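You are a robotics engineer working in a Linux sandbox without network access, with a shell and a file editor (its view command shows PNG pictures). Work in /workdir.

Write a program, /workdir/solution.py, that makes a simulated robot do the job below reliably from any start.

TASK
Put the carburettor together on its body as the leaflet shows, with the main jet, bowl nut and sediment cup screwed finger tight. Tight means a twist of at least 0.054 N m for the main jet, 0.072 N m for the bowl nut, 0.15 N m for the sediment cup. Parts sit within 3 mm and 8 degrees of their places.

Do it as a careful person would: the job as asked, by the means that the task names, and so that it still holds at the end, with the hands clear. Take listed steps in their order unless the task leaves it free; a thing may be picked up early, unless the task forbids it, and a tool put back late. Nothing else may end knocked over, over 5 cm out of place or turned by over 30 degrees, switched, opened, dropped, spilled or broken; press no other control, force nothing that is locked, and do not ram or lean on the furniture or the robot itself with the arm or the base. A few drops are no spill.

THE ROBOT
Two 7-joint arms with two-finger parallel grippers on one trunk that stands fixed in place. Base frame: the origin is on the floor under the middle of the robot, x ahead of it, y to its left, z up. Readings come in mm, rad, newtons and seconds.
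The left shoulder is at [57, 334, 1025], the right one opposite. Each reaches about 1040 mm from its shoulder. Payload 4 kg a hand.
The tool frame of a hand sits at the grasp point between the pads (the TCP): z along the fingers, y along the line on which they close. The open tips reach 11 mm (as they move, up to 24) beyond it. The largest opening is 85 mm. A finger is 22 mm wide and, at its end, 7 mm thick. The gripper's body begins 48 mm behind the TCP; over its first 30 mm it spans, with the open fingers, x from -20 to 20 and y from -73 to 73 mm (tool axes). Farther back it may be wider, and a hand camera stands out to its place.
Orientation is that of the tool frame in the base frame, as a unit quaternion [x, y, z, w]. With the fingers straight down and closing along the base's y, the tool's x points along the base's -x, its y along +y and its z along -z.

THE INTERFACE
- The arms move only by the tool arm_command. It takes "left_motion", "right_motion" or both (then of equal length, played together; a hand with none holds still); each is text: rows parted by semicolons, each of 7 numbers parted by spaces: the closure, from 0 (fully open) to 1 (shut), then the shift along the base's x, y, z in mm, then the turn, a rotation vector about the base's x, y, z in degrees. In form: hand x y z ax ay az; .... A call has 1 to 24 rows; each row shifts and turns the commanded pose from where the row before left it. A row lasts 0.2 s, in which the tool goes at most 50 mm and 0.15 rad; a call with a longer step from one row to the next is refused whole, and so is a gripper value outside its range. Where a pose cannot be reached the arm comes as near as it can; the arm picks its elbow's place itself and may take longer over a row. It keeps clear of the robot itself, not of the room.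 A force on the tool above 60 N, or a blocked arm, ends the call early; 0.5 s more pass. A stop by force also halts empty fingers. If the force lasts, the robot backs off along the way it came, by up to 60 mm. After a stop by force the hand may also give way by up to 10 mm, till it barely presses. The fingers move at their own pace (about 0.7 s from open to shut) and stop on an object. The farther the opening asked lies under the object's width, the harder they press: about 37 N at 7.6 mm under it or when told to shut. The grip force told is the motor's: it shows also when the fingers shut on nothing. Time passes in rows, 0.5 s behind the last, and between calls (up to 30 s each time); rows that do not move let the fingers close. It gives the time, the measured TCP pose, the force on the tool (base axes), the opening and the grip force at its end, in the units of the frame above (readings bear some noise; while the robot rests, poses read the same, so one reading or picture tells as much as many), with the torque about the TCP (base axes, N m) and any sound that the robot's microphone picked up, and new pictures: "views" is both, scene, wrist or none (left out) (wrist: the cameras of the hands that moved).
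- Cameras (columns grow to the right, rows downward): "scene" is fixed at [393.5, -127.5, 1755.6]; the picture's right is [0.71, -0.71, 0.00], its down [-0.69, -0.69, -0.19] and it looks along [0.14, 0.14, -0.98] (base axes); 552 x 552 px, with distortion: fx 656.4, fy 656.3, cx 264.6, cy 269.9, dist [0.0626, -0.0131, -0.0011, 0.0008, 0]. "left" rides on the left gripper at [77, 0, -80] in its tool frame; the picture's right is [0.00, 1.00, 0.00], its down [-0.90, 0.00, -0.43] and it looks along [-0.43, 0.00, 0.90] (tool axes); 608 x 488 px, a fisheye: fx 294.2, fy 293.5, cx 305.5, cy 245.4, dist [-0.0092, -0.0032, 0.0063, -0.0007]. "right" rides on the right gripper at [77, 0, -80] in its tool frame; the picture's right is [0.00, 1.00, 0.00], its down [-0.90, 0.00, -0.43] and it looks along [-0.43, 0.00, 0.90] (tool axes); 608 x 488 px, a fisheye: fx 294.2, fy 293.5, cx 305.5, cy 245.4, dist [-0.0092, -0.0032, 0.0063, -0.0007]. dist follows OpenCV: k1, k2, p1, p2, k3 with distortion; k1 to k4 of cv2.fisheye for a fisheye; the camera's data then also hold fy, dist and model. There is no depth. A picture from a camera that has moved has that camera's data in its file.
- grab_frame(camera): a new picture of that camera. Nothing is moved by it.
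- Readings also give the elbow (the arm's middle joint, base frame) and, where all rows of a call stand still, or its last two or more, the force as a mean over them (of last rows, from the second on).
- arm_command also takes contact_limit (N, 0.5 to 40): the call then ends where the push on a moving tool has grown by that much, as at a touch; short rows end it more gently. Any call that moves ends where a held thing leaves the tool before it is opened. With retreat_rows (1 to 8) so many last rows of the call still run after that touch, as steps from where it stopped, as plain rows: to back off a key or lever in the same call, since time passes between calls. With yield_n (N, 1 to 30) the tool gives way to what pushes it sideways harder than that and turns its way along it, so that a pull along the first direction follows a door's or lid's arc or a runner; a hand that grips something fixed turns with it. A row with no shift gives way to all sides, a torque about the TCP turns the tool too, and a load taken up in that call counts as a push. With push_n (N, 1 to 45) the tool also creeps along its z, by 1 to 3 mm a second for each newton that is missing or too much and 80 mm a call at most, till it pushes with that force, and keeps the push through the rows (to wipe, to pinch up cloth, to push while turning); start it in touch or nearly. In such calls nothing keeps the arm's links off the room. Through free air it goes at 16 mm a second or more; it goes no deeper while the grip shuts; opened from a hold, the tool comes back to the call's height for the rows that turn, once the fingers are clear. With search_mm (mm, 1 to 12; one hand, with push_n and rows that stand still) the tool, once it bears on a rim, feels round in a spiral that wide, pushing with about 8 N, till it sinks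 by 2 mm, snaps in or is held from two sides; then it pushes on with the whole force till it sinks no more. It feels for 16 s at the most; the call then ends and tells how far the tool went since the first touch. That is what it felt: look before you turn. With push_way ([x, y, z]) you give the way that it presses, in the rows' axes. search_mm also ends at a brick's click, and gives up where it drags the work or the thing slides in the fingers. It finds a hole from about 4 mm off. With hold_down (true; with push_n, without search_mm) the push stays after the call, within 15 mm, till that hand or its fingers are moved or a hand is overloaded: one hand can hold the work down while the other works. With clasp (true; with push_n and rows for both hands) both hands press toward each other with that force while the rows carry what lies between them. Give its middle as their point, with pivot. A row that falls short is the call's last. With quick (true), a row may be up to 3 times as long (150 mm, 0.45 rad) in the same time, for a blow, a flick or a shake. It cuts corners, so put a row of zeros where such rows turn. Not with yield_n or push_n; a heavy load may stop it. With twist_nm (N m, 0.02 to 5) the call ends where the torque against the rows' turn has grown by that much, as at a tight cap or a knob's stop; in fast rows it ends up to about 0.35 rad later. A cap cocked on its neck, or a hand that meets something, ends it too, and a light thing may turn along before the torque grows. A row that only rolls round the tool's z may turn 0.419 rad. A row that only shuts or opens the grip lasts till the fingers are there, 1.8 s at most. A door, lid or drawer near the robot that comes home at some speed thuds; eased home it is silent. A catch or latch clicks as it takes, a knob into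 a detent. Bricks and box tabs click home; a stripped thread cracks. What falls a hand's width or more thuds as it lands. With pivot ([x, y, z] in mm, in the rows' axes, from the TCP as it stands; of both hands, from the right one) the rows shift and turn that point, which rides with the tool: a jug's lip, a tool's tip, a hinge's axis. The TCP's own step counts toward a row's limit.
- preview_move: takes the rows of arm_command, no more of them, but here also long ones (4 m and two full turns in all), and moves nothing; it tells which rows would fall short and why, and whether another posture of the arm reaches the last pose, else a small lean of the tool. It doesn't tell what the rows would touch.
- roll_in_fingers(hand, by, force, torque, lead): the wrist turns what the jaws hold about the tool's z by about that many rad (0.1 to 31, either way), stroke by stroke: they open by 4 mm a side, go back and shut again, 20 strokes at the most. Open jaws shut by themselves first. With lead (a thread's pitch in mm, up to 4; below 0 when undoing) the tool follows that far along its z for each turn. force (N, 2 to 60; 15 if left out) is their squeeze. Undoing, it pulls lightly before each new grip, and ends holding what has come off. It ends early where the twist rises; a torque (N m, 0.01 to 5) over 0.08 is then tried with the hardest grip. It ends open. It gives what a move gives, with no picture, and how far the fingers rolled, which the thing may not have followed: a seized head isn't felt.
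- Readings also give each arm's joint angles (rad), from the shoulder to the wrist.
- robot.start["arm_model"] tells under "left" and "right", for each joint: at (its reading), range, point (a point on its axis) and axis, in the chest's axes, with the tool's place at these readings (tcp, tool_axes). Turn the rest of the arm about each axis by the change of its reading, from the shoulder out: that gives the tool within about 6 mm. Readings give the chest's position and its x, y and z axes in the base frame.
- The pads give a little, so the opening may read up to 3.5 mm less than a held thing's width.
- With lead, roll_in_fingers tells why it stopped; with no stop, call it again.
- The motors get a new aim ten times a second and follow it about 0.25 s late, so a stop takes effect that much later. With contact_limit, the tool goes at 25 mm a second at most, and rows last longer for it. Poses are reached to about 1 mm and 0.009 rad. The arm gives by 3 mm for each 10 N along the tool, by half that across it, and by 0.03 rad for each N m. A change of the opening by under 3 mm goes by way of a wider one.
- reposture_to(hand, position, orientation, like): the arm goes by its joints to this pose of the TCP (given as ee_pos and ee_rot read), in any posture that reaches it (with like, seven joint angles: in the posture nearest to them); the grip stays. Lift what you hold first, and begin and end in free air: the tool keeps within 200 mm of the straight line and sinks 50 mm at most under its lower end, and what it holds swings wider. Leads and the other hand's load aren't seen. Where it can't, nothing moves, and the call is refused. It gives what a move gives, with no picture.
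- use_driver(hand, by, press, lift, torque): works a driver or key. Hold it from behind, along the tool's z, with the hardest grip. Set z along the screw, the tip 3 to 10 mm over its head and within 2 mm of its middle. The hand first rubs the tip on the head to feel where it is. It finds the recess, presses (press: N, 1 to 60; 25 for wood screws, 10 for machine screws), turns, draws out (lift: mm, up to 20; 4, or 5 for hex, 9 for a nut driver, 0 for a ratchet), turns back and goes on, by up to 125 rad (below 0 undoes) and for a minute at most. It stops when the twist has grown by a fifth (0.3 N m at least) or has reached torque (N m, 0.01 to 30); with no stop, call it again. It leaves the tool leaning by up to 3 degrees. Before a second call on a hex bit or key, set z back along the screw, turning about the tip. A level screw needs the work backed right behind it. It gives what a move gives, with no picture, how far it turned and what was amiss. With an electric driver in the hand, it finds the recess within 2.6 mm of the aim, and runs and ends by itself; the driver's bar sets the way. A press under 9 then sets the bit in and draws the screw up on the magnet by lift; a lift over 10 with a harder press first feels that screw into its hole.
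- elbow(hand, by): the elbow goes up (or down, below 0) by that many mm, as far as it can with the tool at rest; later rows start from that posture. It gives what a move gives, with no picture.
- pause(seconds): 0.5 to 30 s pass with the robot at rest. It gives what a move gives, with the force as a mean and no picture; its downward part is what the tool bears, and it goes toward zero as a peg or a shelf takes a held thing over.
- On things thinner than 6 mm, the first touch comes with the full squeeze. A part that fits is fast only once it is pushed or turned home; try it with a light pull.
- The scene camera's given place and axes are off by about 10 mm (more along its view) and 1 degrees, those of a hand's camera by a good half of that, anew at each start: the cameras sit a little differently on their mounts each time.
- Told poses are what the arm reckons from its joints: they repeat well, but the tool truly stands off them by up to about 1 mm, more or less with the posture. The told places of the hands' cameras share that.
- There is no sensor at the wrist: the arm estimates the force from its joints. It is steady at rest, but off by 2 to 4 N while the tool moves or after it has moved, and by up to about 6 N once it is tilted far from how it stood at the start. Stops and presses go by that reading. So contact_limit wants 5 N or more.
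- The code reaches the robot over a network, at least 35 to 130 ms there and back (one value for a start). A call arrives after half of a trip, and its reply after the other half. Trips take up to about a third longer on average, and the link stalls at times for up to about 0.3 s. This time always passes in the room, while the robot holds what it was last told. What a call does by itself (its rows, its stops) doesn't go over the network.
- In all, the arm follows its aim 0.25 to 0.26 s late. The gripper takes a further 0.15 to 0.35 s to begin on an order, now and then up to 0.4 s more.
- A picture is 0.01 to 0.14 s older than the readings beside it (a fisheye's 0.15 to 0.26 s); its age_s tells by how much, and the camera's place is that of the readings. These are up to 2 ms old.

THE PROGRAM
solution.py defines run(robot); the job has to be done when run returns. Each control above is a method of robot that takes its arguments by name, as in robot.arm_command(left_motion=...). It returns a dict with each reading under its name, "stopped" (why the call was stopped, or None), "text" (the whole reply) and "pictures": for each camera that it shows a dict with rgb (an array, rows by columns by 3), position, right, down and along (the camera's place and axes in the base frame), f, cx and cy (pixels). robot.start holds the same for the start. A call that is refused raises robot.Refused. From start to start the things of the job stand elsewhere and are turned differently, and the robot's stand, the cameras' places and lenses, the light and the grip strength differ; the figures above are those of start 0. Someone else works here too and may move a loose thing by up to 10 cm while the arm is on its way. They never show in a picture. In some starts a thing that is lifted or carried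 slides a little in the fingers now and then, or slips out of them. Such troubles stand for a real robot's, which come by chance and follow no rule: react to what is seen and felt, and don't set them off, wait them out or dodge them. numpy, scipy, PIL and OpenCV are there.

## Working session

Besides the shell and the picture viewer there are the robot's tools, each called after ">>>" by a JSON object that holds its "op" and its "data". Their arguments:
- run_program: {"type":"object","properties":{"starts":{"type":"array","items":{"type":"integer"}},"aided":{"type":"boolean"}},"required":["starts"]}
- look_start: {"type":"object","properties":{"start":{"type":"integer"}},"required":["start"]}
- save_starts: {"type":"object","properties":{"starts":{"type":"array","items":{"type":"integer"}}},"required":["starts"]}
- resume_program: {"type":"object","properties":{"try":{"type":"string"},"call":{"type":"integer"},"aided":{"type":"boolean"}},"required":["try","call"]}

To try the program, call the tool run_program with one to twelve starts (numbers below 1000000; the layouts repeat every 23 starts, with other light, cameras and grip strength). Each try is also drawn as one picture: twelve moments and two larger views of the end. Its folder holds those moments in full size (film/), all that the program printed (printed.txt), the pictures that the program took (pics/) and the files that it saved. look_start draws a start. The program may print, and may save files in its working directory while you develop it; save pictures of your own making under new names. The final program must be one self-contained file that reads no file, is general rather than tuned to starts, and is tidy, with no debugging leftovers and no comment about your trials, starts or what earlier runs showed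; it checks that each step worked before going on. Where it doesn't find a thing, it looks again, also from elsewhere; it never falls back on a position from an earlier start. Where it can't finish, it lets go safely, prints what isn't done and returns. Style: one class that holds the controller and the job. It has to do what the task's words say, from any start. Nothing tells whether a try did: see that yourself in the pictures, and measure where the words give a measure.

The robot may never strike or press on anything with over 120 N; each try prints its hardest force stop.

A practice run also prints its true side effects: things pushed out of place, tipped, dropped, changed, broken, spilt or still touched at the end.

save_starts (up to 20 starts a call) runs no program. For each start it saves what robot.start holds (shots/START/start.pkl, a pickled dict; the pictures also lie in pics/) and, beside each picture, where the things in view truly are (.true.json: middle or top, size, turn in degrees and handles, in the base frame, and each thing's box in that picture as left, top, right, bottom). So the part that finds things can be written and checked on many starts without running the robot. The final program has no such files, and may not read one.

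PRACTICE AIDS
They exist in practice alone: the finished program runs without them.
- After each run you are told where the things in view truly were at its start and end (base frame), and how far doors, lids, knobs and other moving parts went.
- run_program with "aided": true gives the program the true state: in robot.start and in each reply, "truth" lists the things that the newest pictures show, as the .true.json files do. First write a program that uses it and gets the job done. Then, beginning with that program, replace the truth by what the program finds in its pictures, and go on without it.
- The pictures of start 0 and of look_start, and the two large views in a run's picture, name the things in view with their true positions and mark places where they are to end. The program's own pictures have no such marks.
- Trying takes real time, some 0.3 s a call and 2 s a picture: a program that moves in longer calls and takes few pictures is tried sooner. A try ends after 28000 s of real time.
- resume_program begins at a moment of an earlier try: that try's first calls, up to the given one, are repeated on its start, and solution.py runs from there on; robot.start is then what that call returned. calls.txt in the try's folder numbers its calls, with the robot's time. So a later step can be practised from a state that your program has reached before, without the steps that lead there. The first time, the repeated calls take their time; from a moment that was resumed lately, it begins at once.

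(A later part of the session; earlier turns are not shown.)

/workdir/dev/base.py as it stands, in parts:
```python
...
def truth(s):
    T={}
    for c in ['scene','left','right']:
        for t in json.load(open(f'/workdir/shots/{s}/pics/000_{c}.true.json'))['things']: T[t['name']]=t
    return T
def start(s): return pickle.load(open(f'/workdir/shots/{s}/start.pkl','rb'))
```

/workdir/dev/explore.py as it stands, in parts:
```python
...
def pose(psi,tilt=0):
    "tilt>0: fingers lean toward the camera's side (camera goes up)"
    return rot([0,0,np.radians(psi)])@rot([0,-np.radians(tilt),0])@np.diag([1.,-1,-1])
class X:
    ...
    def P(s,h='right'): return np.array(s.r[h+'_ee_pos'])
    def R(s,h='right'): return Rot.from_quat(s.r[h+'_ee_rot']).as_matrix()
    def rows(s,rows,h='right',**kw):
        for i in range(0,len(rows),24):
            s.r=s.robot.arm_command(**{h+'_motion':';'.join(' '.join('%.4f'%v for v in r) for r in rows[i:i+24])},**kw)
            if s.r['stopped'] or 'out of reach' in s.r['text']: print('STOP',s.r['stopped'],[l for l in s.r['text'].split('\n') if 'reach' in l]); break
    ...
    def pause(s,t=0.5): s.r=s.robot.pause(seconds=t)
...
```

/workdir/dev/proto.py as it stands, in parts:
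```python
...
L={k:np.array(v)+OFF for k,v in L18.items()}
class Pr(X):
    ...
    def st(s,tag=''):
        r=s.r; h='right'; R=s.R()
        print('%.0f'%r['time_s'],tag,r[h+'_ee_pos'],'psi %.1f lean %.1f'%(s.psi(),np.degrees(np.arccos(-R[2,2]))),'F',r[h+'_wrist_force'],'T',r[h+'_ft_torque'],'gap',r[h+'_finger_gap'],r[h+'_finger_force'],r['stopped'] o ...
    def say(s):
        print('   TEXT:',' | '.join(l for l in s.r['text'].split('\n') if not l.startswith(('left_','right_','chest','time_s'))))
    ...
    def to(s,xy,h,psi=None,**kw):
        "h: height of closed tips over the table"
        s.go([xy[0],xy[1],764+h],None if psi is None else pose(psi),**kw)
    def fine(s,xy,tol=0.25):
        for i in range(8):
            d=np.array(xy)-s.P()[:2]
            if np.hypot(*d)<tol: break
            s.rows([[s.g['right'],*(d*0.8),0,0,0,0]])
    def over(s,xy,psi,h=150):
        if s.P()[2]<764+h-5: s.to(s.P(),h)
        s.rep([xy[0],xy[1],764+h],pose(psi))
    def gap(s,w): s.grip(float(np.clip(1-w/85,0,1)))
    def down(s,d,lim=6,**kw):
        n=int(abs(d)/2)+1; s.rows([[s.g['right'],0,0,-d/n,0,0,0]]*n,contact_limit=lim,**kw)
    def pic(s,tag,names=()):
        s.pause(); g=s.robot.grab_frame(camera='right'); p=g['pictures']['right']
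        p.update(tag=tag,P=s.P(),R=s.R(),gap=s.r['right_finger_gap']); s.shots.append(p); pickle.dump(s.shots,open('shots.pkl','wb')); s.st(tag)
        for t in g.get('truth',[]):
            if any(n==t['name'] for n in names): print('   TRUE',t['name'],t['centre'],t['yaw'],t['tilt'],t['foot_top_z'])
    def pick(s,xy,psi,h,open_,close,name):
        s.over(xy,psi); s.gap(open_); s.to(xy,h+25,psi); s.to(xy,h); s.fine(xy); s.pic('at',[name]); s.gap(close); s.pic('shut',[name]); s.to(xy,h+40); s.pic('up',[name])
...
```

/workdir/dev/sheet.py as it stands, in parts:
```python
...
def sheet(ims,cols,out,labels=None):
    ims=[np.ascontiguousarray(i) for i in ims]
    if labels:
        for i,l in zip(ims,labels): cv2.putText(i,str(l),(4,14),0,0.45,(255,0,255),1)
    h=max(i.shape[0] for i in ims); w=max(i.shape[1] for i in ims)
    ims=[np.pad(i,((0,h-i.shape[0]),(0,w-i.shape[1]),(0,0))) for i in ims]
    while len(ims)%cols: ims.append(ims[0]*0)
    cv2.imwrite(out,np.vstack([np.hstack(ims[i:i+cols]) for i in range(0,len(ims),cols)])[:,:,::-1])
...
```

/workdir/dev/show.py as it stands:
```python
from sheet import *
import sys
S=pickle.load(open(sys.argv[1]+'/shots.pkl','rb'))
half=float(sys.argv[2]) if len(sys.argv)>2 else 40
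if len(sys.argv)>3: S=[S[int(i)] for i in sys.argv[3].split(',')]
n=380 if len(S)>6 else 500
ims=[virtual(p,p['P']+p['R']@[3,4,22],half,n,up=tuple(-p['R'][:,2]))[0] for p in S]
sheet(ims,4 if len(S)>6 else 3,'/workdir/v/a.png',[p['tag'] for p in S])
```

View /workdir/v/a.png

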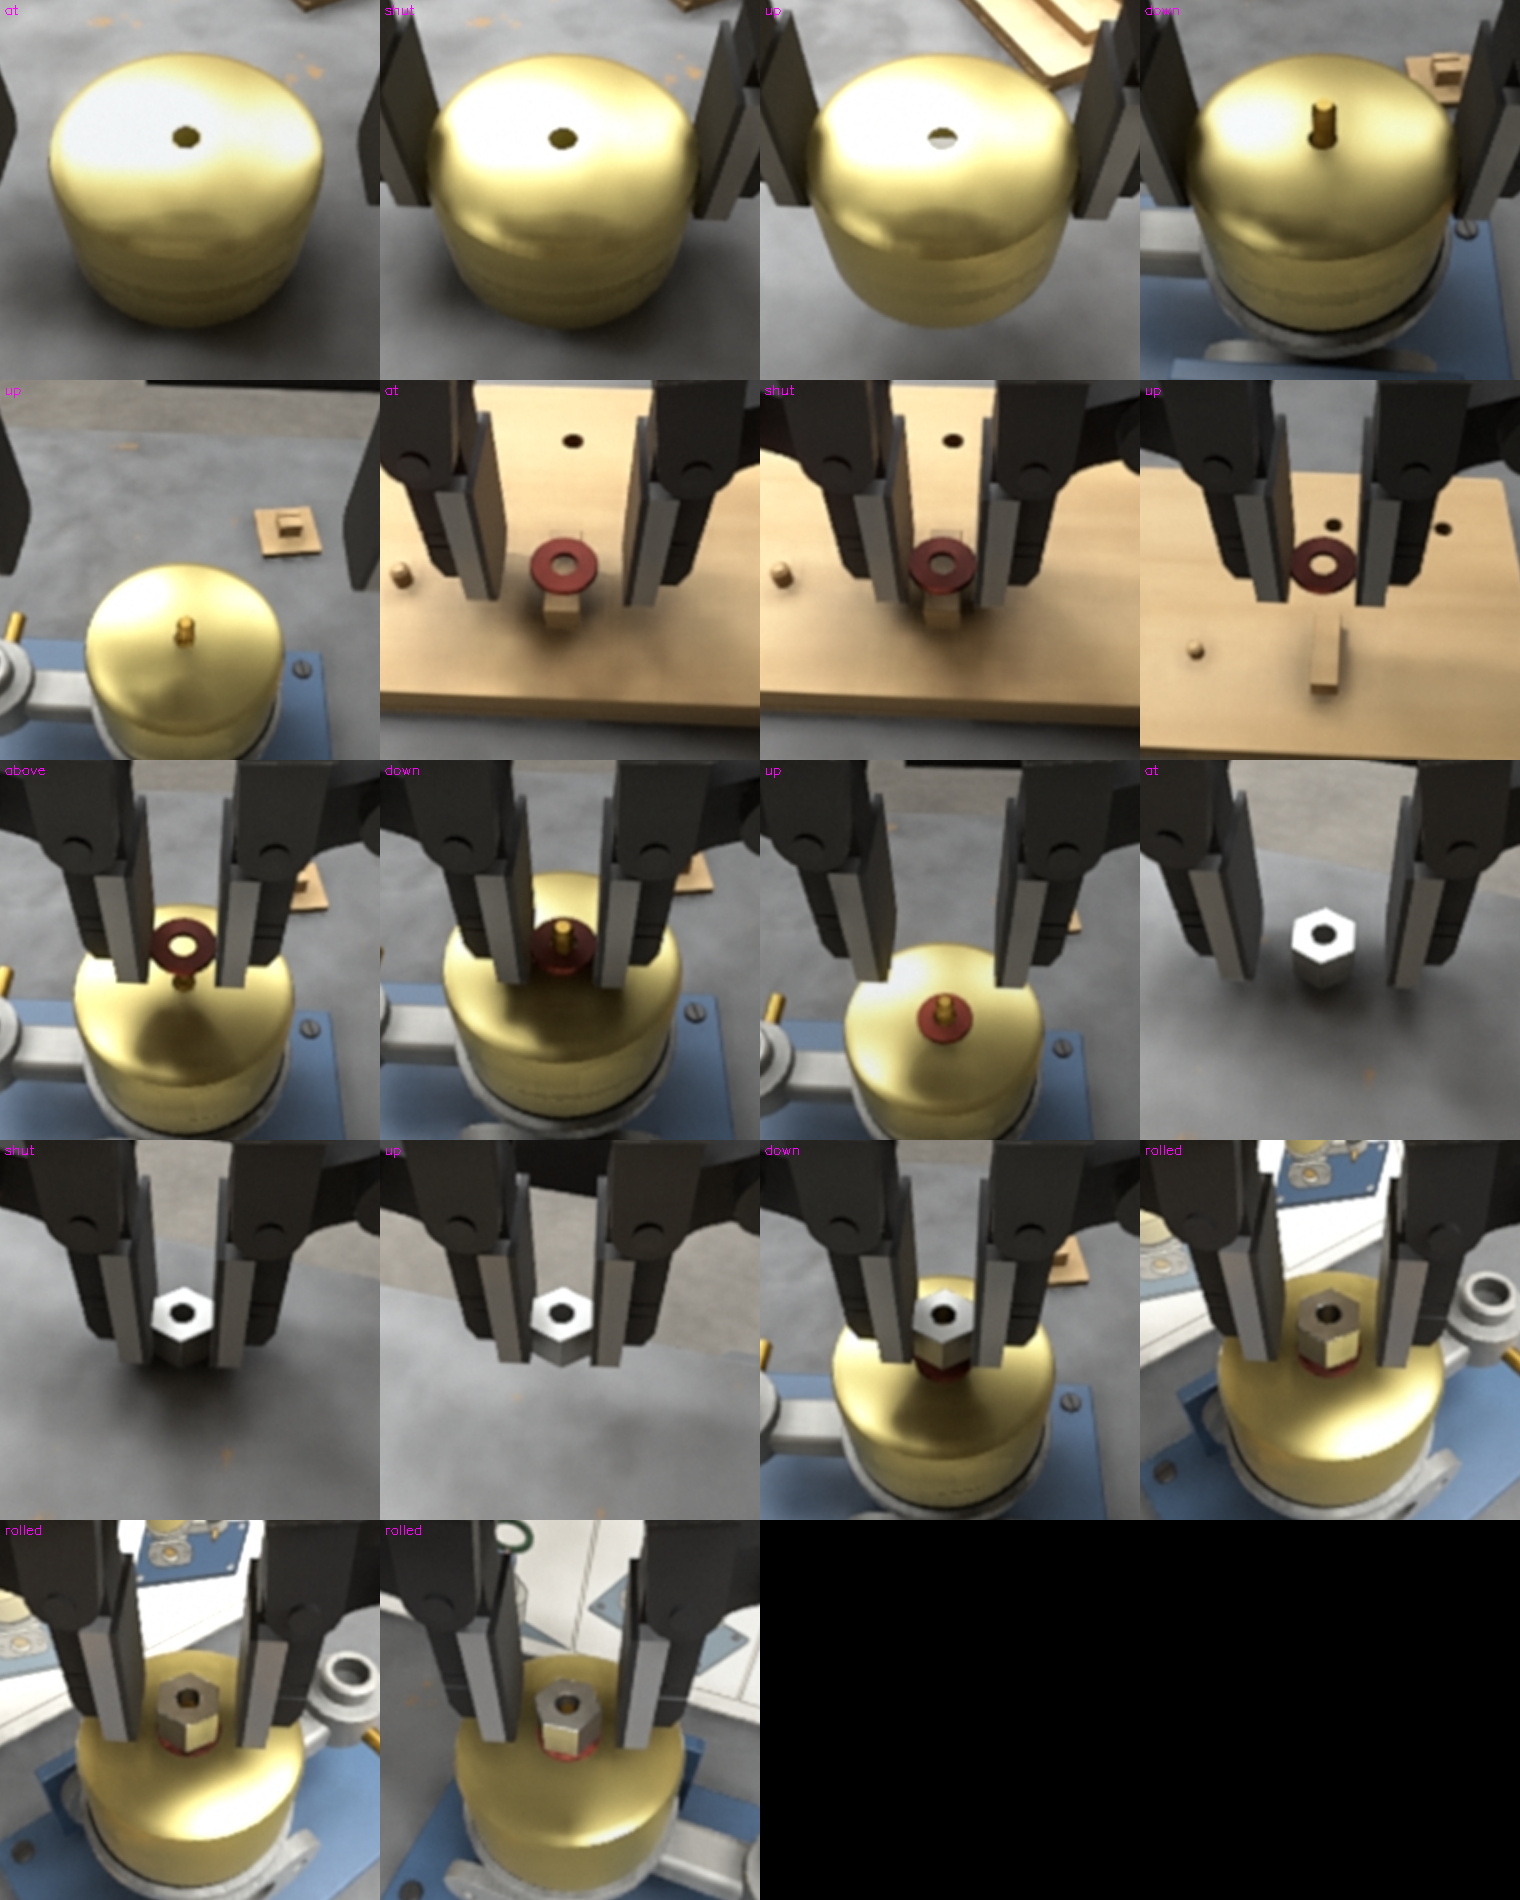

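```bash
cd /workdir; cat > solution.py <<'EOF'
import sys; sys.path.insert(0,'/workdir/dev')
from proto import *
def run(robot):
    x=Pr(robot); x.g['right']=1-22/85; p=L['boss']
    N='fuel strainer'
    x.pick(L['strainer'],90,13,28,2,N)
    x.over(p,0); x.to(p,85,0); x.fine(p); x.pic('above',[N]); x.down(15); x.pic('down',[N]); x.gap(20); x.to(p,110); x.pic('up',[N])
    N='cup seal'
    x.pick(L['cupseal'],4,17.5,40,23,N)
    x.pause(3); x.pic('wait',[N])
EOF
```

```text
(no output)
```

>>> {"op": "resume_program", "data": {"try": "020_start18", "call": 443, "aided": true}}

```text
start 18: the program ran to its end; ended at 790 s after 57 calls; force stops 0; side effects: float carb cup seal is still touched; picture: runs/021_start18/film.png
truly, at the start (base frame, mm): emulsion tube middle [425.0, -86.0, 750.0], turned 176.0 degrees; float needle middle [362.0, -418.0, 750.0], turned -148.0 degrees; float middle [371.0, -473.0, 748.0], turned 20.0 degrees; hinge pin middle [386.0, -357.0, 755.0], turned -82.0 degrees; bowl seal middle [386.0, -603.0, 759.0], turned -59.0 degrees; float bowl middle [530.0, -653.0, 755.0], turned -161.0 degrees; fibre washer middle [490.0, -183.0, 761.0], turned -86.0 degrees; fuel strainer middle [364.0, -168.0, 751.0], turned 28.0 degrees; cup seal middle [496.0, -262.0, 761.0], turned -86.0 degrees; main jet middle [476.0, -74.0, 754.0], turned 4.0 degrees; bowl nut middle [336.0, -263.0, 745.0], turned -138.0 degrees; sediment cup middle [556.0, -745.0, 756.0], turned 43.0 degrees; seal board middle [386.0, -603.0, 749.0], turned -59.0 degrees; notched rest middle [385.0, -357.0, 747.0], turned -82.0 degrees; jet board middle [465.0, -205.0, 750.0], turned -86.0 degrees; carburettor leaflet middle [690.0, -409.0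, 873.0], turned -90.0 degrees
truly, at the end (base frame, mm): float middle [505.0, -404.0, 814.0], turned -90.0 degrees; bowl seal middle [505.0, -405.0, 801.0], turned -2.0 degrees; float bowl middle [504.0, -405.0, 817.0], turned -161.0 degrees; fibre washer middle [505.0, -405.0, 833.0], turned -90.0 degrees; fuel strainer middle [505.0, -473.0, 811.0], turned -62.0 degrees; cup seal middle [496.0, -262.0, 802.0], turned -86.0 degrees; main jet middle [505.0, -405.0, 829.0], turned -30.0 degrees; bowl nut middle [505.0, -405.0, 840.0], turned -172.0 degrees; sediment cup middle [556.0, -745.0, 756.0], turned 43.0 degrees; jet board middle [465.0, -205.0, 750.0], turned -86.0 degrees; notched rest middle [385.0, -357.0, 747.0], turned -82.0 degrees; carburettor leaflet middle [690.0, -409.0, 873.0], turned -90.0 degrees; seal board middle [386.0, -603.0, 749.0], turned -59.0 degrees; door lever middle [716.0, 262.0, 1021.0], turned to -0.0 degrees (shut 0.0, open 40.0)
truly, parts that move: door lever turns from 0 (shut) to 40 (open) degrees: -0 at the start, -0 to -0 on the way, -0 at the end; light switch rocker turns from -7 (shut) to 7 (open) degrees: 7 at the start, 7 to 7 on the way, 7 at the end
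/workdir/dev/proto.py:15: RuntimeWarning: invalid value encountered in arccos
  print('%.0f'%r['time_s'],tag,r[h+'_ee_pos'],'psi %.1f lean %.1f'%(s.psi(),np.degrees(np.arccos(-R[2,2]))),'F',r[h+'_wrist_force'],'T',r[h+'_ft_torque'],'gap',r[h+'_finger_gap'],r[h+'_finger_force'],r['stopped'] or '')
```

```bash
cd /workdir; cat runs/021_start18/log.txt | sed -E 's/T \[.*gap/gap/' | cut -c1-170; python dev/show.py runs/021_start18 35;  tail -n 14 runs/021_start18/calls.txt | tr '\n' ';'
```

```text
750 at [364.6, -168.6, 776.8] psi 89.9 lean nan F [-0.8, -0.6, -0.5] gap 28.1 0.0 
   TRUE fuel strainer [364.0, -168.0, 751.0] 28.0 0 [740.0, 762.0]
752 shut [364.3, -168.3, 776.8] psi 89.9 lean nan F [-0.9, -1.8, 0.3] gap 12.1 18.2 
   TRUE fuel strainer [364.0, -168.0, 751.0] 28.0 0 [740.0, 762.0]
754 up [363.8, -168.2, 817.1] psi 89.9 lean nan F [0.3, -0.2, -0.9] gap 12.1 18.7 
   TRUE fuel strainer [364.0, -168.0, 791.0] 28.0 0 [780.0, 802.0]
764 above [504.9, -473.5, 849.1] psi 0.0 lean 0.2 F [0.2, 0.2, -1.0] gap 12.1 18.2 
   TRUE fuel strainer [505.0, -473.0, 823.0] -62.0 0 [812.0, 834.0]
STOP stopped in row 8 (right hand): the force on the tool changed by as much as was asked; the commanded pose now lies on the row's line, as far along as the tool got []
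768 down [505.1, -472.9, 836.9] psi 0.0 lean 0.2 F [0.6, 0.1, 0.0] gap 12.1 18.3 
   TRUE fuel strainer [505.0, -473.0, 811.0] -62.0 0 [800.0, 822.0]
771 up [504.0, -473.6, 873.7] psi 0.1 lean 0.1 F [-0.8, 0.2, -0.2] gap 19.5 0.1 
   TRUE fuel strainer [505.0, -473.0, 811.0] -62.0 0 [800.0, 822.0]
780 at [495.7, -263.2, 781.2] psi 3.9 lean 0.1 F [-0.1, -1.5, -0.1] gap 39.8 0.0 
   TRUE cup seal [496.0, -262.0, 761.0] -86.0 0 [760.0, 762.0]
783 shut [495.7, -263.2, 781.2] psi 3.9 lean 0.1 F [-0.2, -1.4, -0.3] gap 26.9 7.6 
   TRUE cup seal [496.0, -263.0, 761.0] -86.0 1 [760.0, 763.0]
785 up [495.6, -262.9, 821.6] psi 3.9 lean 0.1 F [0.1, -0.9, -0.9] gap 26.9 7.8 
   TRUE cup seal [496.0, -262.0, 802.0] -86.0 1 [800.0, 803.0]
790 wait [495.6, -262.9, 821.6] psi 3.9 lean 0.1 F [-0.3, -0.7, -0.4] gap 26.9 7.1 
   TRUE cup seal [496.0, -262.0, 802.0] -86.0 1 [800.0, 803.0]
487 777.9 s arm_command;488 778.6 s arm_command;489 779.5 s arm_command;490 780.5 s pause;491 780.6 s grab_frame;492 781.8 s arm_command;493 782.8 s pause;494 782.9 s grab_frame;495 783.8 s arm_command;496 784.9 s pause;497 785.0 s grab_frame;498 788.5 s pause;499 789.6 s pause;500 789.6 s grab_frame;
```

View /workdir/v/a.png

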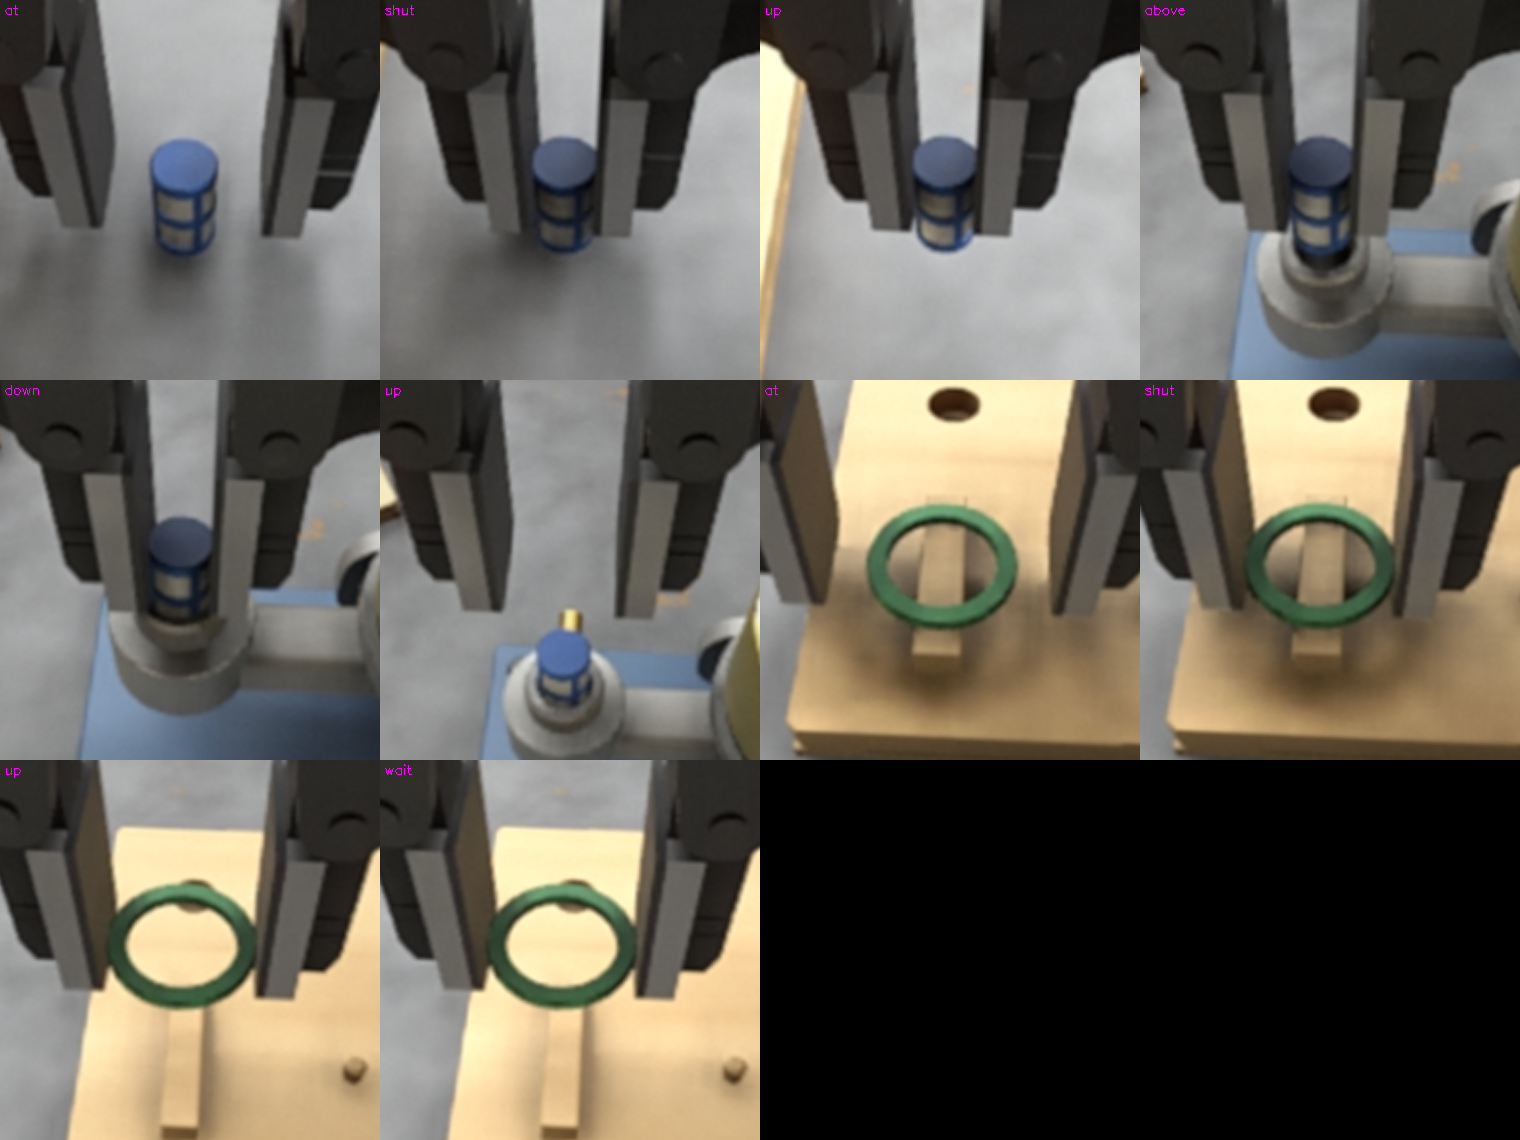

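```bash
cd /workdir; cat > solution.py <<'EOF'
import sys; sys.path.insert(0,'/workdir/dev')
from proto import *
def run(robot):
    x=Pr(robot); x.g['right']=1-23/85; p=L['boss']
    N='cup seal'
    x.over(p,0); x.to(p,85,0); x.fine(p); x.down(13); x.fine(p); x.down(14); x.pic('down',[N]); x.gap(35); x.to(p,110); x.pic('up',[N])
    N='sediment cup'
    x.pick(L['cup'],-40,10,44,16,N)
    x.over(p,0); x.to(p,100,0); x.fine(p); x.down(18); x.fine(p); x.down(14); x.pic('down',[N])
    for i in range(5):
        x.r=robot.roll_in_fingers(hand='right',by=6.28,force=25,torque=0.22,lead=1.5); x.say(); t=x.r['text']; x.pic('rolled',[N])
        if 'stopped' in t: break
    for tq in (0.22,0.3,0.4,0.6,0.9):
        x.r=robot.roll_in_fingers(hand='right',by=1,force=25,torque=tq,lead=1.5); print(tq); x.say(); x.pic('rolled',[N])
EOF
```

```text
(no output)
```

>>> {"op": "resume_program", "data": {"try": "021_start18", "call": 499, "aided": true}}

```text
start 18: the program ran to its end; ended at 1042 s after 88 calls; force stops 0; side effects: none; picture: runs/022_start18/film.png
truly, at the start (base frame, mm): emulsion tube middle [425.0, -86.0, 750.0], turned 176.0 degrees; float needle middle [362.0, -418.0, 750.0], turned -148.0 degrees; float middle [371.0, -473.0, 748.0], turned 20.0 degrees; hinge pin middle [386.0, -357.0, 755.0], turned -82.0 degrees; bowl seal middle [386.0, -603.0, 759.0], turned -59.0 degrees; float bowl middle [530.0, -653.0, 755.0], turned -161.0 degrees; fibre washer middle [490.0, -183.0, 761.0], turned -86.0 degrees; fuel strainer middle [364.0, -168.0, 751.0], turned 28.0 degrees; cup seal middle [496.0, -262.0, 761.0], turned -86.0 degrees; main jet middle [476.0, -74.0, 754.0], turned 4.0 degrees; bowl nut middle [336.0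, -263.0, 745.0], turned -138.0 degrees; sediment cup middle [556.0, -745.0, 756.0], turned 43.0 degrees; seal board middle [386.0, -603.0, 749.0], turned -59.0 degrees; notched rest middle [385.0, -357.0, 747.0], turned -82.0 degrees; jet board middle [465.0, -205.0, 750.0], turned -86.0 degrees; carburettor leaflet middle [690.0, -409.0, 873.0], turned -90.0 degrees
truly, at the end (base frame, mm): bowl seal middle [505.0, -405.0, 801.0], turned -2.0 degrees; float bowl middle [504.0, -405.0, 817.0], turned -161.0 degrees; fibre washer middle [505.0, -405.0, 833.0], turned -90.0 degrees; fuel strainer middle [505.0, -473.0, 811.0], turned -62.0 degrees; cup seal middle [505.0, -473.0, 801.0], turned -78.0 degrees; bowl nut middle [505.0, -405.0, 840.0], turned -172.0 degrees; sediment cup middle [505.0, -473.0, 819.0], turned 65.0 degrees; carburettor leaflet middle [690.0, -409.0, 873.0], turned -90.0 degrees; notched rest middle [385.0, -357.0, 747.0], turned -82.0 degrees; seal board middle [386.0, -603.0, 749.0], turned -59.0 degrees; jet board middle [465.0, -205.0, 750.0], turned -86.0 degrees; door lever middle [716.0, 262.0, 1021.0], turned to -0.0 degrees (shut 0.0, open 40.0)
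truly, parts that move: door lever turns from 0 (shut) to 40 (open) degrees: -0 at the start, -0 to -0 on the way, -0 at the end
```

```bash
cd /workdir; cat runs/022_start18/log.txt | sed -E 's/T \[.*gap/gap/' | cut -c1-170; python dev/show.py runs/022_start18 35 0,1,2,5,6,8;  tail -n 2 runs/022_start18/calls.txt | tr '\n' ';'
```

```text
STOP stopped in row 8 (right hand): the force on the tool changed by as much as was asked; the commanded pose now lies on the row's line, as far along as the tool got []
807 down [504.7, -473.1, 823.8] psi -0.3 lean 0.3 F [0.1, 0.3, 0.1] gap 26.5 6.1 
   TRUE cup seal [505.0, -473.0, 806.0] -78.0 1 [804.0, 807.0]
810 up [504.9, -473.5, 873.9] psi -0.3 lean 0.3 F [0.2, -1.2, -1.1] gap 34.7 0.1 
   TRUE cup seal [505.0, -473.0, 801.0] -76.0 0 [800.0, 802.0]
824 at [556.5, -745.3, 774.0] psi -39.9 lean 0.4 F [0.7, -0.5, -1.2] gap 43.7 0.1 
   TRUE sediment cup [556.0, -745.0, 756.0] 43.0 0 [740.0, 773.0]
827 shut [556.5, -745.3, 774.0] psi -39.9 lean 0.4 F [-0.2, -0.1, -0.5] gap 25.7 18.8 
   TRUE sediment cup [556.0, -745.0, 757.0] 43.0 0 [740.0, 773.0]
829 up [555.9, -744.6, 812.9] psi -39.9 lean 0.4 F [2.1, -1.7, -0.1] gap 25.7 18.5 
   TRUE sediment cup [556.0, -744.0, 796.0] 43.0 0 [779.0, 812.0]
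STOP stopped in row 7 (right hand): the force on the tool changed by as much as was asked; the commanded pose now lies on the row's line, as far along as the tool got []
850 down [505.6, -473.1, 840.3] psi 0.2 lean 0.1 F [-0.1, -0.9, 0.1] gap 25.7 19.1 
   TRUE sediment cup [505.0, -473.0, 823.0] 79.0 0 [806.0, 839.0]
   TEXT: fingers rolled: 6.283 | strokes: 3
874 rolled [504.5, -473.1, 839.4] psi -179.7 lean 0.3 F [0.8, -1.2, -0.4] gap 38.6 0.0 
   TRUE sediment cup [505.0, -473.0, 821.0] 78.0 0 [805.0, 838.0]
   TEXT: fingers rolled: 6.283 | strokes: 3
908 rolled [505.2, -473.3, 838.7] psi -179.5 lean 0.3 F [-0.2, -1.1, -0.1] gap 38.6 0.1 
   TRUE sediment cup [505.0, -473.0, 820.0] 78.0 0 [804.0, 837.0]
   TEXT: fingers rolled: 6.283 | strokes: 3
942 rolled [505.4, -473.1, 837.9] psi -179.4 lean 0.5 F [-0.6, -0.4, -2.0] gap 38.6 0.0 
   TRUE sediment cup [505.0, -473.0, 819.0] 77.0 0 [802.0, 835.0]
   TEXT: fingers rolled: 0.035 | strokes: 2 | stopped: the twist at the wrist rose to the torque asked for
956 rolled [505.5, -473.1, 837.8] psi 172.9 lean 0.4 F [-1.1, -0.3, -0.5] gap 38.6 0.1 
   TRUE sediment cup [505.0, -473.0, 819.0] 69.0 0 [802.0, 835.0]
0.22
   TEXT: fingers rolled: 0.995 | strokes: 3
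979 rolled [505.1, -473.0, 838.4] psi 175.5 lean 0.3 F [1.2, -1.5, -0.7] gap 38.6 0.1 
   TRUE sediment cup [505.0, -473.0, 819.0] 67.0 0 [802.0, 835.0]
0.3
   TEXT: fingers rolled: 0.995 | strokes: 2
994 rolled [505.5, -472.9, 838.5] psi -179.9 lean 0.3 F [-1.2, -0.5, -0.8] gap 39.4 0.0 
   TRUE sediment cup [505.0, -473.0, 819.0] 67.0 0 [802.0, 835.0]
0.4
   TEXT: fingers rolled: 0.995 | strokes: 2
1010 rolled [505.7, -472.9, 838.7] psi -176.1 lean 0.5 F [0.5, -1.3, -0.9] gap 39.4 0.0 
   TRUE sediment cup [505.0, -473.0, 819.0] 66.0 0 [802.0, 835.0]
0.6
   TEXT: fingers rolled: 0.995 | strokes: 2
1026 rolled [506.0, -472.8, 838.7] psi -172.2 lean 0.3 F [-1.0, 0.3, -0.9] gap 39.4 0.1 
   TRUE sediment cup [505.0, -473.0, 819.0] 66.0 0 [802.0, 835.0]
0.9
   TEXT: fingers rolled: 0.995 | strokes: 2
1042 rolled [504.6, -473.1, 839.8] psi -167.8 lean 0.3 F [-1.4, -1.5, -2.0] gap 40.2 0.0 
   TRUE sediment cup [505.0, -473.0, 819.0] 65.0 0 [802.0, 835.0]
586 1041.6 s pause;587 1041.7 s grab_frame;
```

View /workdir/v/a.png

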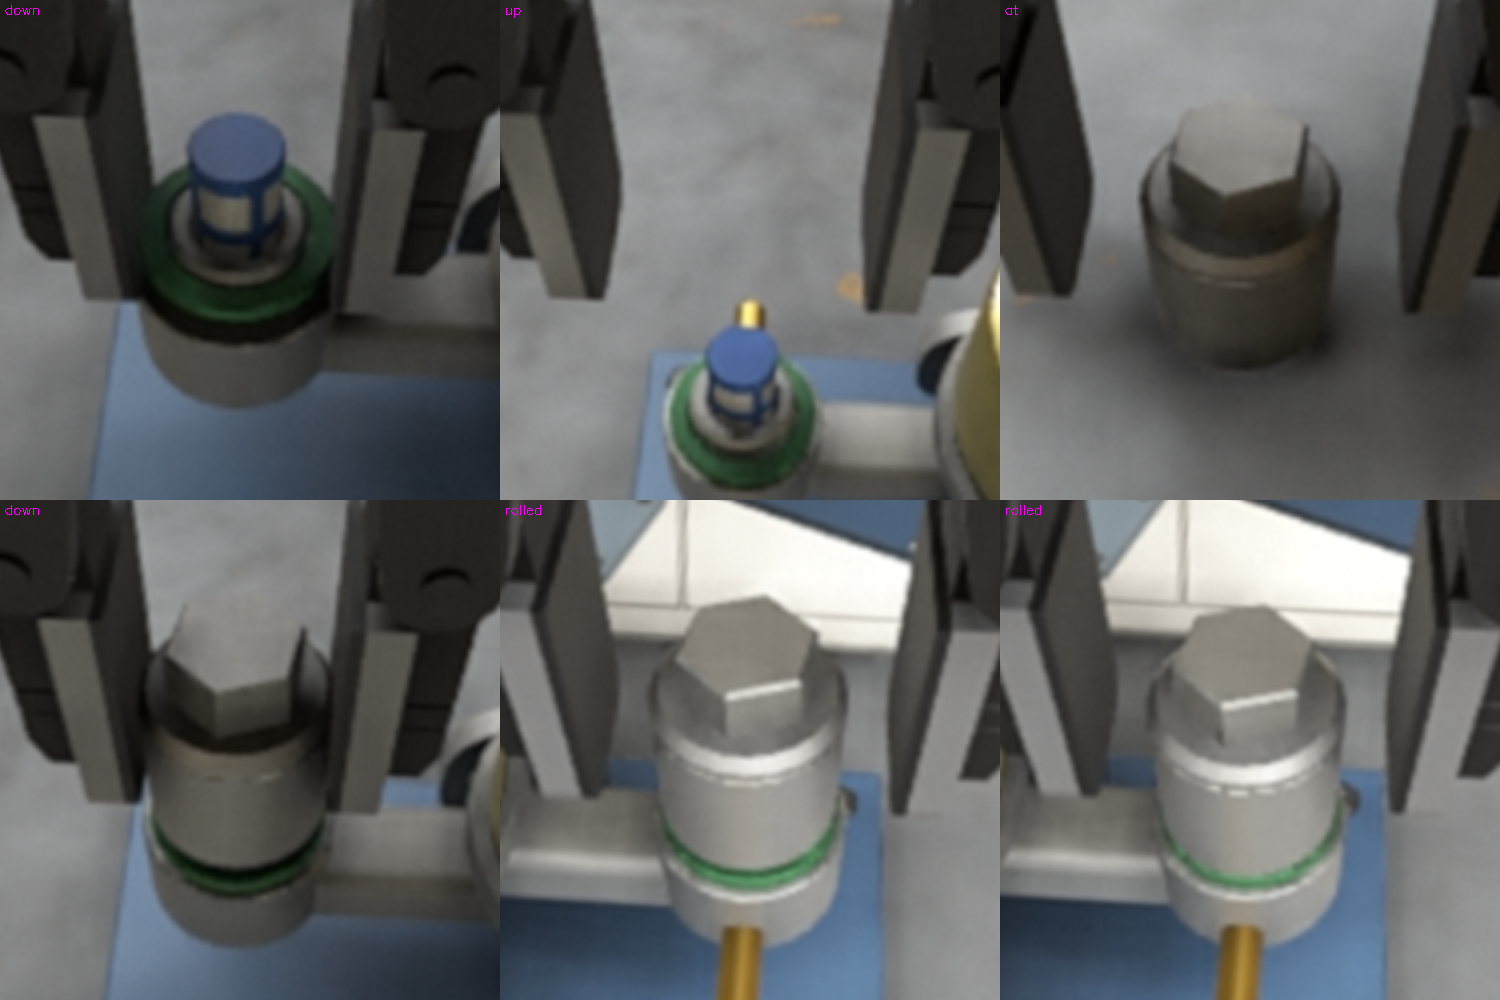

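```bash
cd /workdir/dev; python -c "
from sheet import *
ims=[cv2.resize(start(s)['pictures']['right']['rgb'],(304,244),interpolation=cv2.INTER_AREA) for s in range(23)]
sheet(ims,5,'../v/a.png',list(range(23)))
B=json.load(open('bodies.json'))
names=['emulsion tube','main jet','float needle','float','hinge pin','bowl seal','float bowl','fibre washer','bowl nut','fuel strainer','cup seal','sediment cup']
print('   ',' '.join(n.split()[-1][:4] for n in names))
for s in range(23):
    T=truth(s); print('%2d'%s,' '.join('%4.0f'%np.hypot(T[n]['centre'][0]-60,T[n]['centre'][1]+330) if n in T else '   -' for n in names), 'boards yaw-az', [int((T[n]['yaw']-np.degrees(np.arctan2(T[n]['centre'][1]+330,T[n]['centre'][0]-60))+90)%180-90) if n in T else None for n in ('jet board','seal board','notched rest')])
"; grep -h "gap" ../runs/003_start0/printed.txt | head -3 | cut -c1-200
```

```text
    tube jet need floa pin seal bowl wash nut stra seal cup
 0  526  559  710  842  587  695  639  633  703  653  632  812 boards yaw-az [87, None, -75]
 1  610  500  559  841  633  674  872  642  508  691  658  791 boards yaw-az [-79, -43, -84]
 2  632  599  593  788  575  650  793  696  758  545  699  737 boards yaw-az [89, -28, -66]
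 3  497  647  507  493  565  677  798  633  501  606  642  773 boards yaw-az [-85, None, -47]
 4  201  378  348  422  318  491  612  315  201  495  323  350 boards yaw-az [-87, None, -33]
 5  600  764  566  687  599  682  798  605  690  606  623  854 boards yaw-az [-79, -74, -75]
 6  438  267  400  661  357  252  305  548  274  428  481  304 boards yaw-az [29, -68, None]
 7  347  370  351  155  228  419  557  319  293  316  318  273 boards yaw-az [None, -66, -30]
 8  350  363  445  390  340  559  711  297  216  452  314  353 boards yaw-az [-80, None, -23]
 9  523  364  470  366  315  572  680  486  373  292  471  442 boards yaw-az [76, -51, 63]
10  670  641  821  718  522  598  875  614  768  653  617  754 boards yaw-az [None, -39, 70]
11  278  305  414  188  285  481  283  343  428  401  335  447 boards yaw-az [80, -23, None]
12  448  477  630  673  598  722  832  561  637  768  577  597 boards yaw-az [-80, None, -73]
13  669  578  702  658  558  725  585  571  611  503  575  701 boards yaw-az [-89, None, -47]
14  686  476  493  696  594  766  587  616  510  695  606  803 boards yaw-az [80, -35, -89]
15  437  509  356  713  393  280  525  588  575  412  530  369 boards yaw-az [40, 53, 18]
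16  299  439  439  248  262  420  294  378  508  370  366  566 boards yaw-az [None, -30, -56]
17  698  488  612  626  572  629  742  617  522  655  623  924 boards yaw-az [-87, None, -86]
18  439  488  315  342  327  425  570  454  284  344  441  647 boards yaw-az [76, -19, -77]
19  641  630  607  331  362  336  451  562  421  555  509  389 boards yaw-az [44, None, 75]
20  362  276  176  260  271  467  492  309  312  348  308  584 boards yaw-az [None, -43, -54]
21  234  271  276  486  270  482  627  377  354  498  368  517 boards yaw-az [None, -69, None]
22  523  515  642  763  575  613  789  636  756  557  642  728 boards yaw-az [-87, -55, -74]
left_finger_gap: 85.3
right_finger_gap: 85.3
left_finger_gap: 85.3
```

View /workdir/v/a.png

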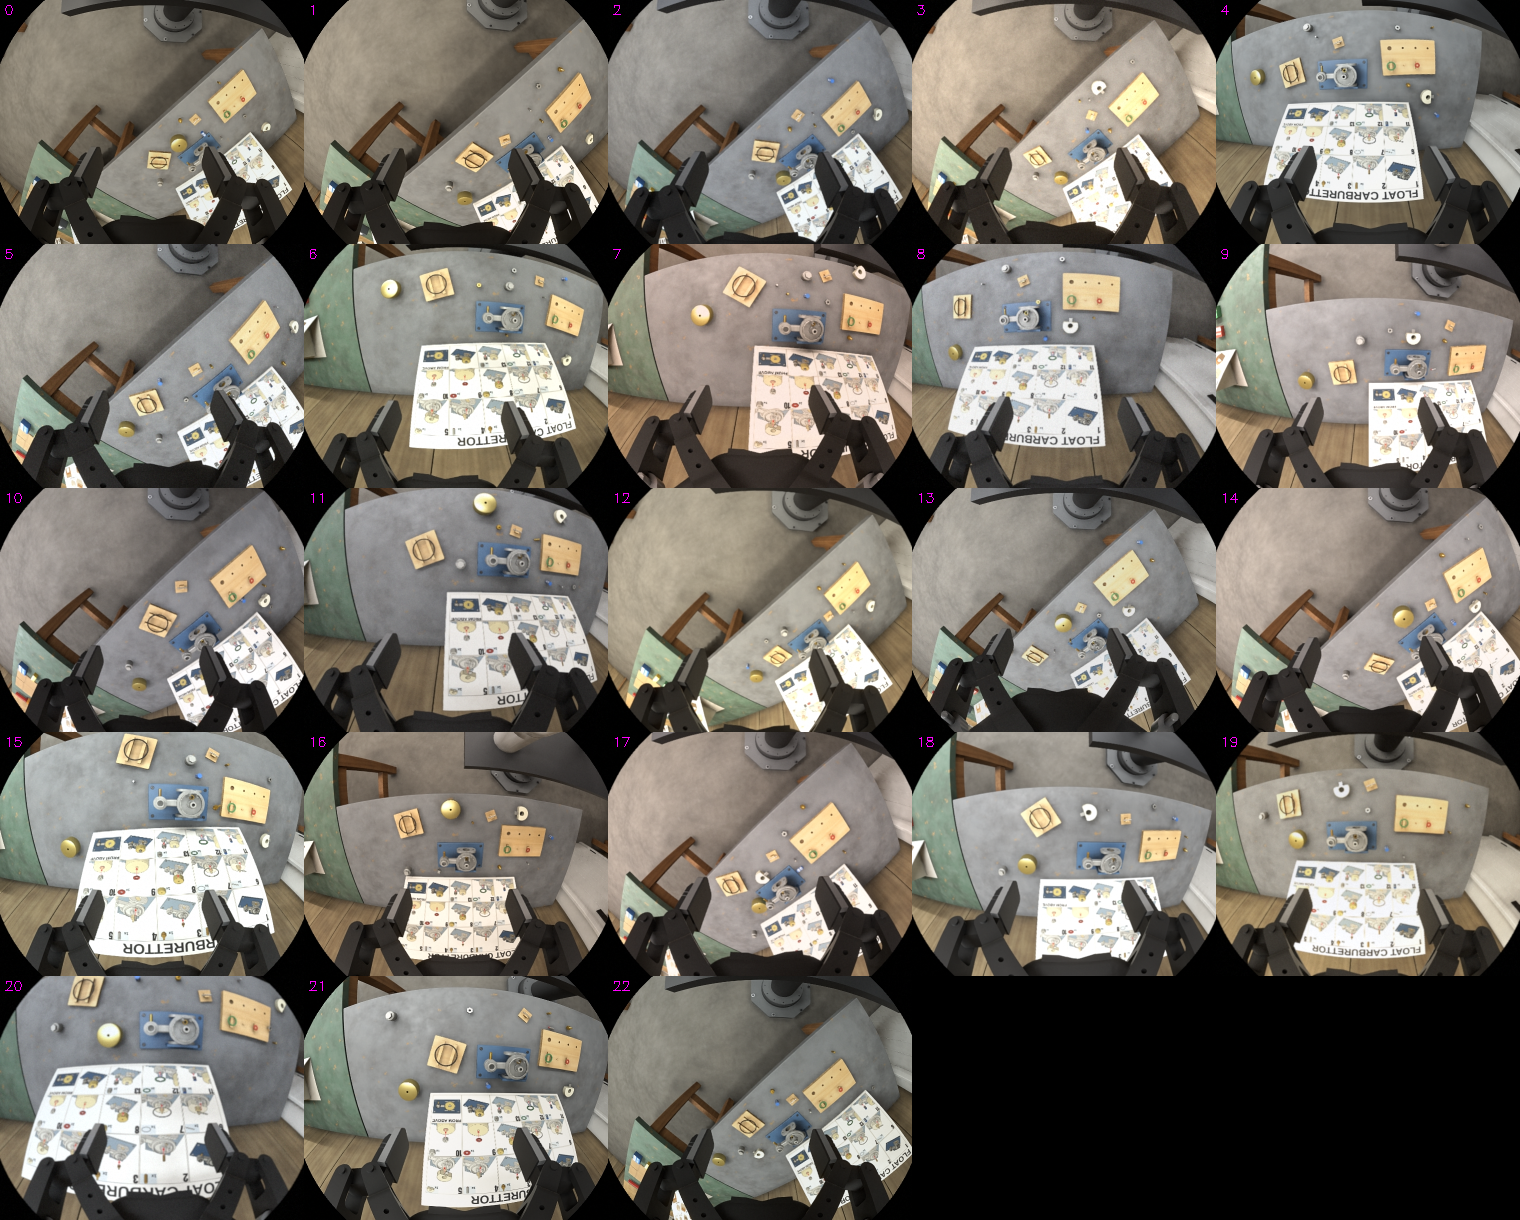

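```bash
cd /workdir; cat >> dev/proto.py <<'EOF'
    def exact(s,target,local,R,tol=0.12,n=30):
        target=np.array(target,float); local=np.array(local,float)
        for i in range(n):
            arm=s.R()@local; e=target-(s.P()+arm); w=Rot.from_matrix(R@s.R().T).as_rotvec()
            if np.hypot(*e[:2])<tol and abs(e[2])<0.6: break
            e0=target-s.P()-R@local
            if np.hypot(*e0[:2])>0.8 or abs(e0[2])>0.6: s.rows([[s.g['right'],*(0.7*e0*[1,1,abs(e0[2])>0.6]),0,0,0]])
            else: s.rows([[s.g['right'],0,0,0,*np.degrees(0.8*np.cross(arm,[*e[:2],0])/(arm@arm))[:2],0]])
        print('exact',i,'miss',(-e).round(2),np.degrees(w).round(2))
EOF
cat > solution.py <<'EOF'
import sys; sys.path.insert(0,'/workdir/dev')
from proto import *
def run(robot):
    x=Pr(robot); x.g['right']=1
    N='float needle'; e=np.array(eval(open('/workdir/dev/e.txt').read()))
    x.exact([*(L['seat']+e),740+69.4],[3.9,0,38.4],pose(0)); x.pause(); x.st('at')
    x.gap(7); x.gap(14); x.to(x.P(),120,60); x.pic('up',[N])
    open('/workdir/dev/drops.txt','a').write('%s\n'%e+open('log.txt').read())
EOF
echo "[0.6,0]" > dev/e.txt
```

```text
(no output)
```

>>> {"op": "resume_program", "data": {"try": "012_start18", "call": 130, "aided": true}}

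```text
start 18: the program ran to its end; ended at 299 s after 35 calls; force stops 1, the hardest at 69 N; side effects: none; picture: runs/023_start18/film.png
truly, at the start (base frame, mm): emulsion tube middle [425.0, -86.0, 750.0], turned 176.0 degrees; float needle middle [362.0, -418.0, 750.0], turned -148.0 degrees; float middle [371.0, -473.0, 748.0], turned 20.0 degrees; hinge pin middle [386.0, -357.0, 755.0], turned -82.0 degrees; bowl seal middle [386.0, -603.0, 759.0], turned -59.0 degrees; float bowl middle [530.0, -653.0, 755.0], turned -161.0 degrees; fibre washer middle [490.0, -183.0, 761.0], turned -86.0 degrees; fuel strainer middle [364.0, -168.0, 751.0], turned 28.0 degrees; cup seal middle [496.0, -262.0, 761.0], turned -86.0 degrees; main jet middle [476.0, -74.0, 754.0], turned 4.0 degrees; bowl nut middle [336.0, -263.0, 745.0], turned -138.0 degrees; sediment cup middle [556.0, -745.0, 756.0], turned 43.0 degrees; seal board middle [386.0, -603.0, 749.0], turned -59.0 degrees; notched rest middle [385.0, -357.0, 747.0], turned -82.0 degrees; jet board middle [465.0, -205.0, 750.0], turned -86.0 degrees; carburettor leaflet middle [690.0, -409.0, 873.0], turned -90.0 degrees
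truly, at the end (base frame, mm): float needle middle [351.0, -424.0, 743.0], turned -57.0 degrees; float middle [371.0, -473.0, 748.0], turned 20.0 degrees; hinge pin middle [386.0, -357.0, 755.0], turned -82.0 degrees; bowl seal middle [386.0, -603.0, 759.0], turned -59.0 degrees; float bowl middle [530.0, -653.0, 755.0], turned -161.0 degrees; fibre washer middle [490.0, -183.0, 761.0], turned -86.0 degrees; fuel strainer middle [364.0, -168.0, 751.0], turned 28.0 degrees; cup seal middle [496.0, -262.0, 761.0], turned -86.0 degrees; main jet middle [505.0, -405.0, 829.0], turned -30.0 degrees; bowl nut middle [336.0, -263.0, 745.0], turned -138.0 degrees; sediment cup middle [556.0, -745.0, 756.0], turned 43.0 degrees; notched rest middle [385.0, -357.0, 747.0], turned -82.0 degrees; carburettor leaflet middle [690.0, -409.0, 873.0], turned -90.0 degrees; jet board middle [465.0, -205.0, 750.0], turned -86.0 degrees; seal board middle [386.0, -603.0, 749.0], turned -59.0 degrees; door lever middle [716.0, 262.0, 1021.0], turned to -0.0 degrees (shut 0.0, open 40.0)
truly, parts that move: door lever turns from 0 (shut) to 40 (open) degrees: -0 at the start, -0 to -0 on the way, -0 at the end
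```

```bash
cd /workdir; echo "[-0.6,0]" > dev/e.txt
```

```text
(no output)
```

>>> {"op": "resume_program", "data": {"try": "012_start18", "call": 130, "aided": true}}

```text
start 18: the program ran to its end; ended at 298 s after 36 calls; force stops 0; side effects: none; picture: runs/024_start18/film.png
truly, at the start (base frame, mm): emulsion tube middle [425.0, -86.0, 750.0], turned 176.0 degrees; float needle middle [362.0, -418.0, 750.0], turned -148.0 degrees; float middle [371.0, -473.0, 748.0], turned 20.0 degrees; hinge pin middle [386.0, -357.0, 755.0], turned -82.0 degrees; bowl seal middle [386.0, -603.0, 759.0], turned -59.0 degrees; float bowl middle [530.0, -653.0, 755.0], turned -161.0 degrees; fibre washer middle [490.0, -183.0, 761.0], turned -86.0 degrees; fuel strainer middle [364.0, -168.0, 751.0], turned 28.0 degrees; cup seal middle [496.0, -262.0, 761.0], turned -86.0 degrees; main jet middle [476.0, -74.0, 754.0], turned 4.0 degrees; bowl nut middle [336.0, -263.0, 745.0], turned -138.0 degrees; sediment cup middle [556.0, -745.0, 756.0], turned 43.0 degrees; seal board middle [386.0, -603.0, 749.0], turned -59.0 degrees; notched rest middle [385.0, -357.0, 747.0], turned -82.0 degrees; jet board middle [465.0, -205.0, 750.0], turned -86.0 degrees; carburettor leaflet middle [690.0, -409.0, 873.0], turned -90.0 degrees
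truly, at the end (base frame, mm): float needle middle [351.0, -424.0, 743.0], turned -57.0 degrees; float middle [371.0, -473.0, 748.0], turned 20.0 degrees; hinge pin middle [386.0, -357.0, 755.0], turned -82.0 degrees; bowl seal middle [386.0, -603.0, 759.0], turned -59.0 degrees; float bowl middle [530.0, -653.0, 755.0], turned -161.0 degrees; fibre washer middle [490.0, -183.0, 761.0], turned -86.0 degrees; fuel strainer middle [364.0, -168.0, 751.0], turned 28.0 degrees; cup seal middle [496.0, -262.0, 761.0], turned -86.0 degrees; main jet middle [505.0, -405.0, 829.0], turned -30.0 degrees; bowl nut middle [336.0, -263.0, 745.0], turned -138.0 degrees; sediment cup middle [556.0, -745.0, 756.0], turned 43.0 degrees; notched rest middle [385.0, -357.0, 747.0], turned -82.0 degrees; carburettor leaflet middle [690.0, -409.0, 873.0], turned -90.0 degrees; jet board middle [465.0, -205.0, 750.0], turned -86.0 degrees; seal board middle [386.0, -603.0, 749.0], turned -59.0 degrees; door lever middle [716.0, 262.0, 1021.0], turned to -0.0 degrees (shut 0.0, open 40.0)
truly, parts that move: door lever turns from 0 (shut) to 40 (open) degrees: -0 at the start, -0 to -0 on the way, -0 at the end
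```

```bash
cd /workdir; echo "[0,0.6]" > dev/e.txt
```

```text
(no output)
```

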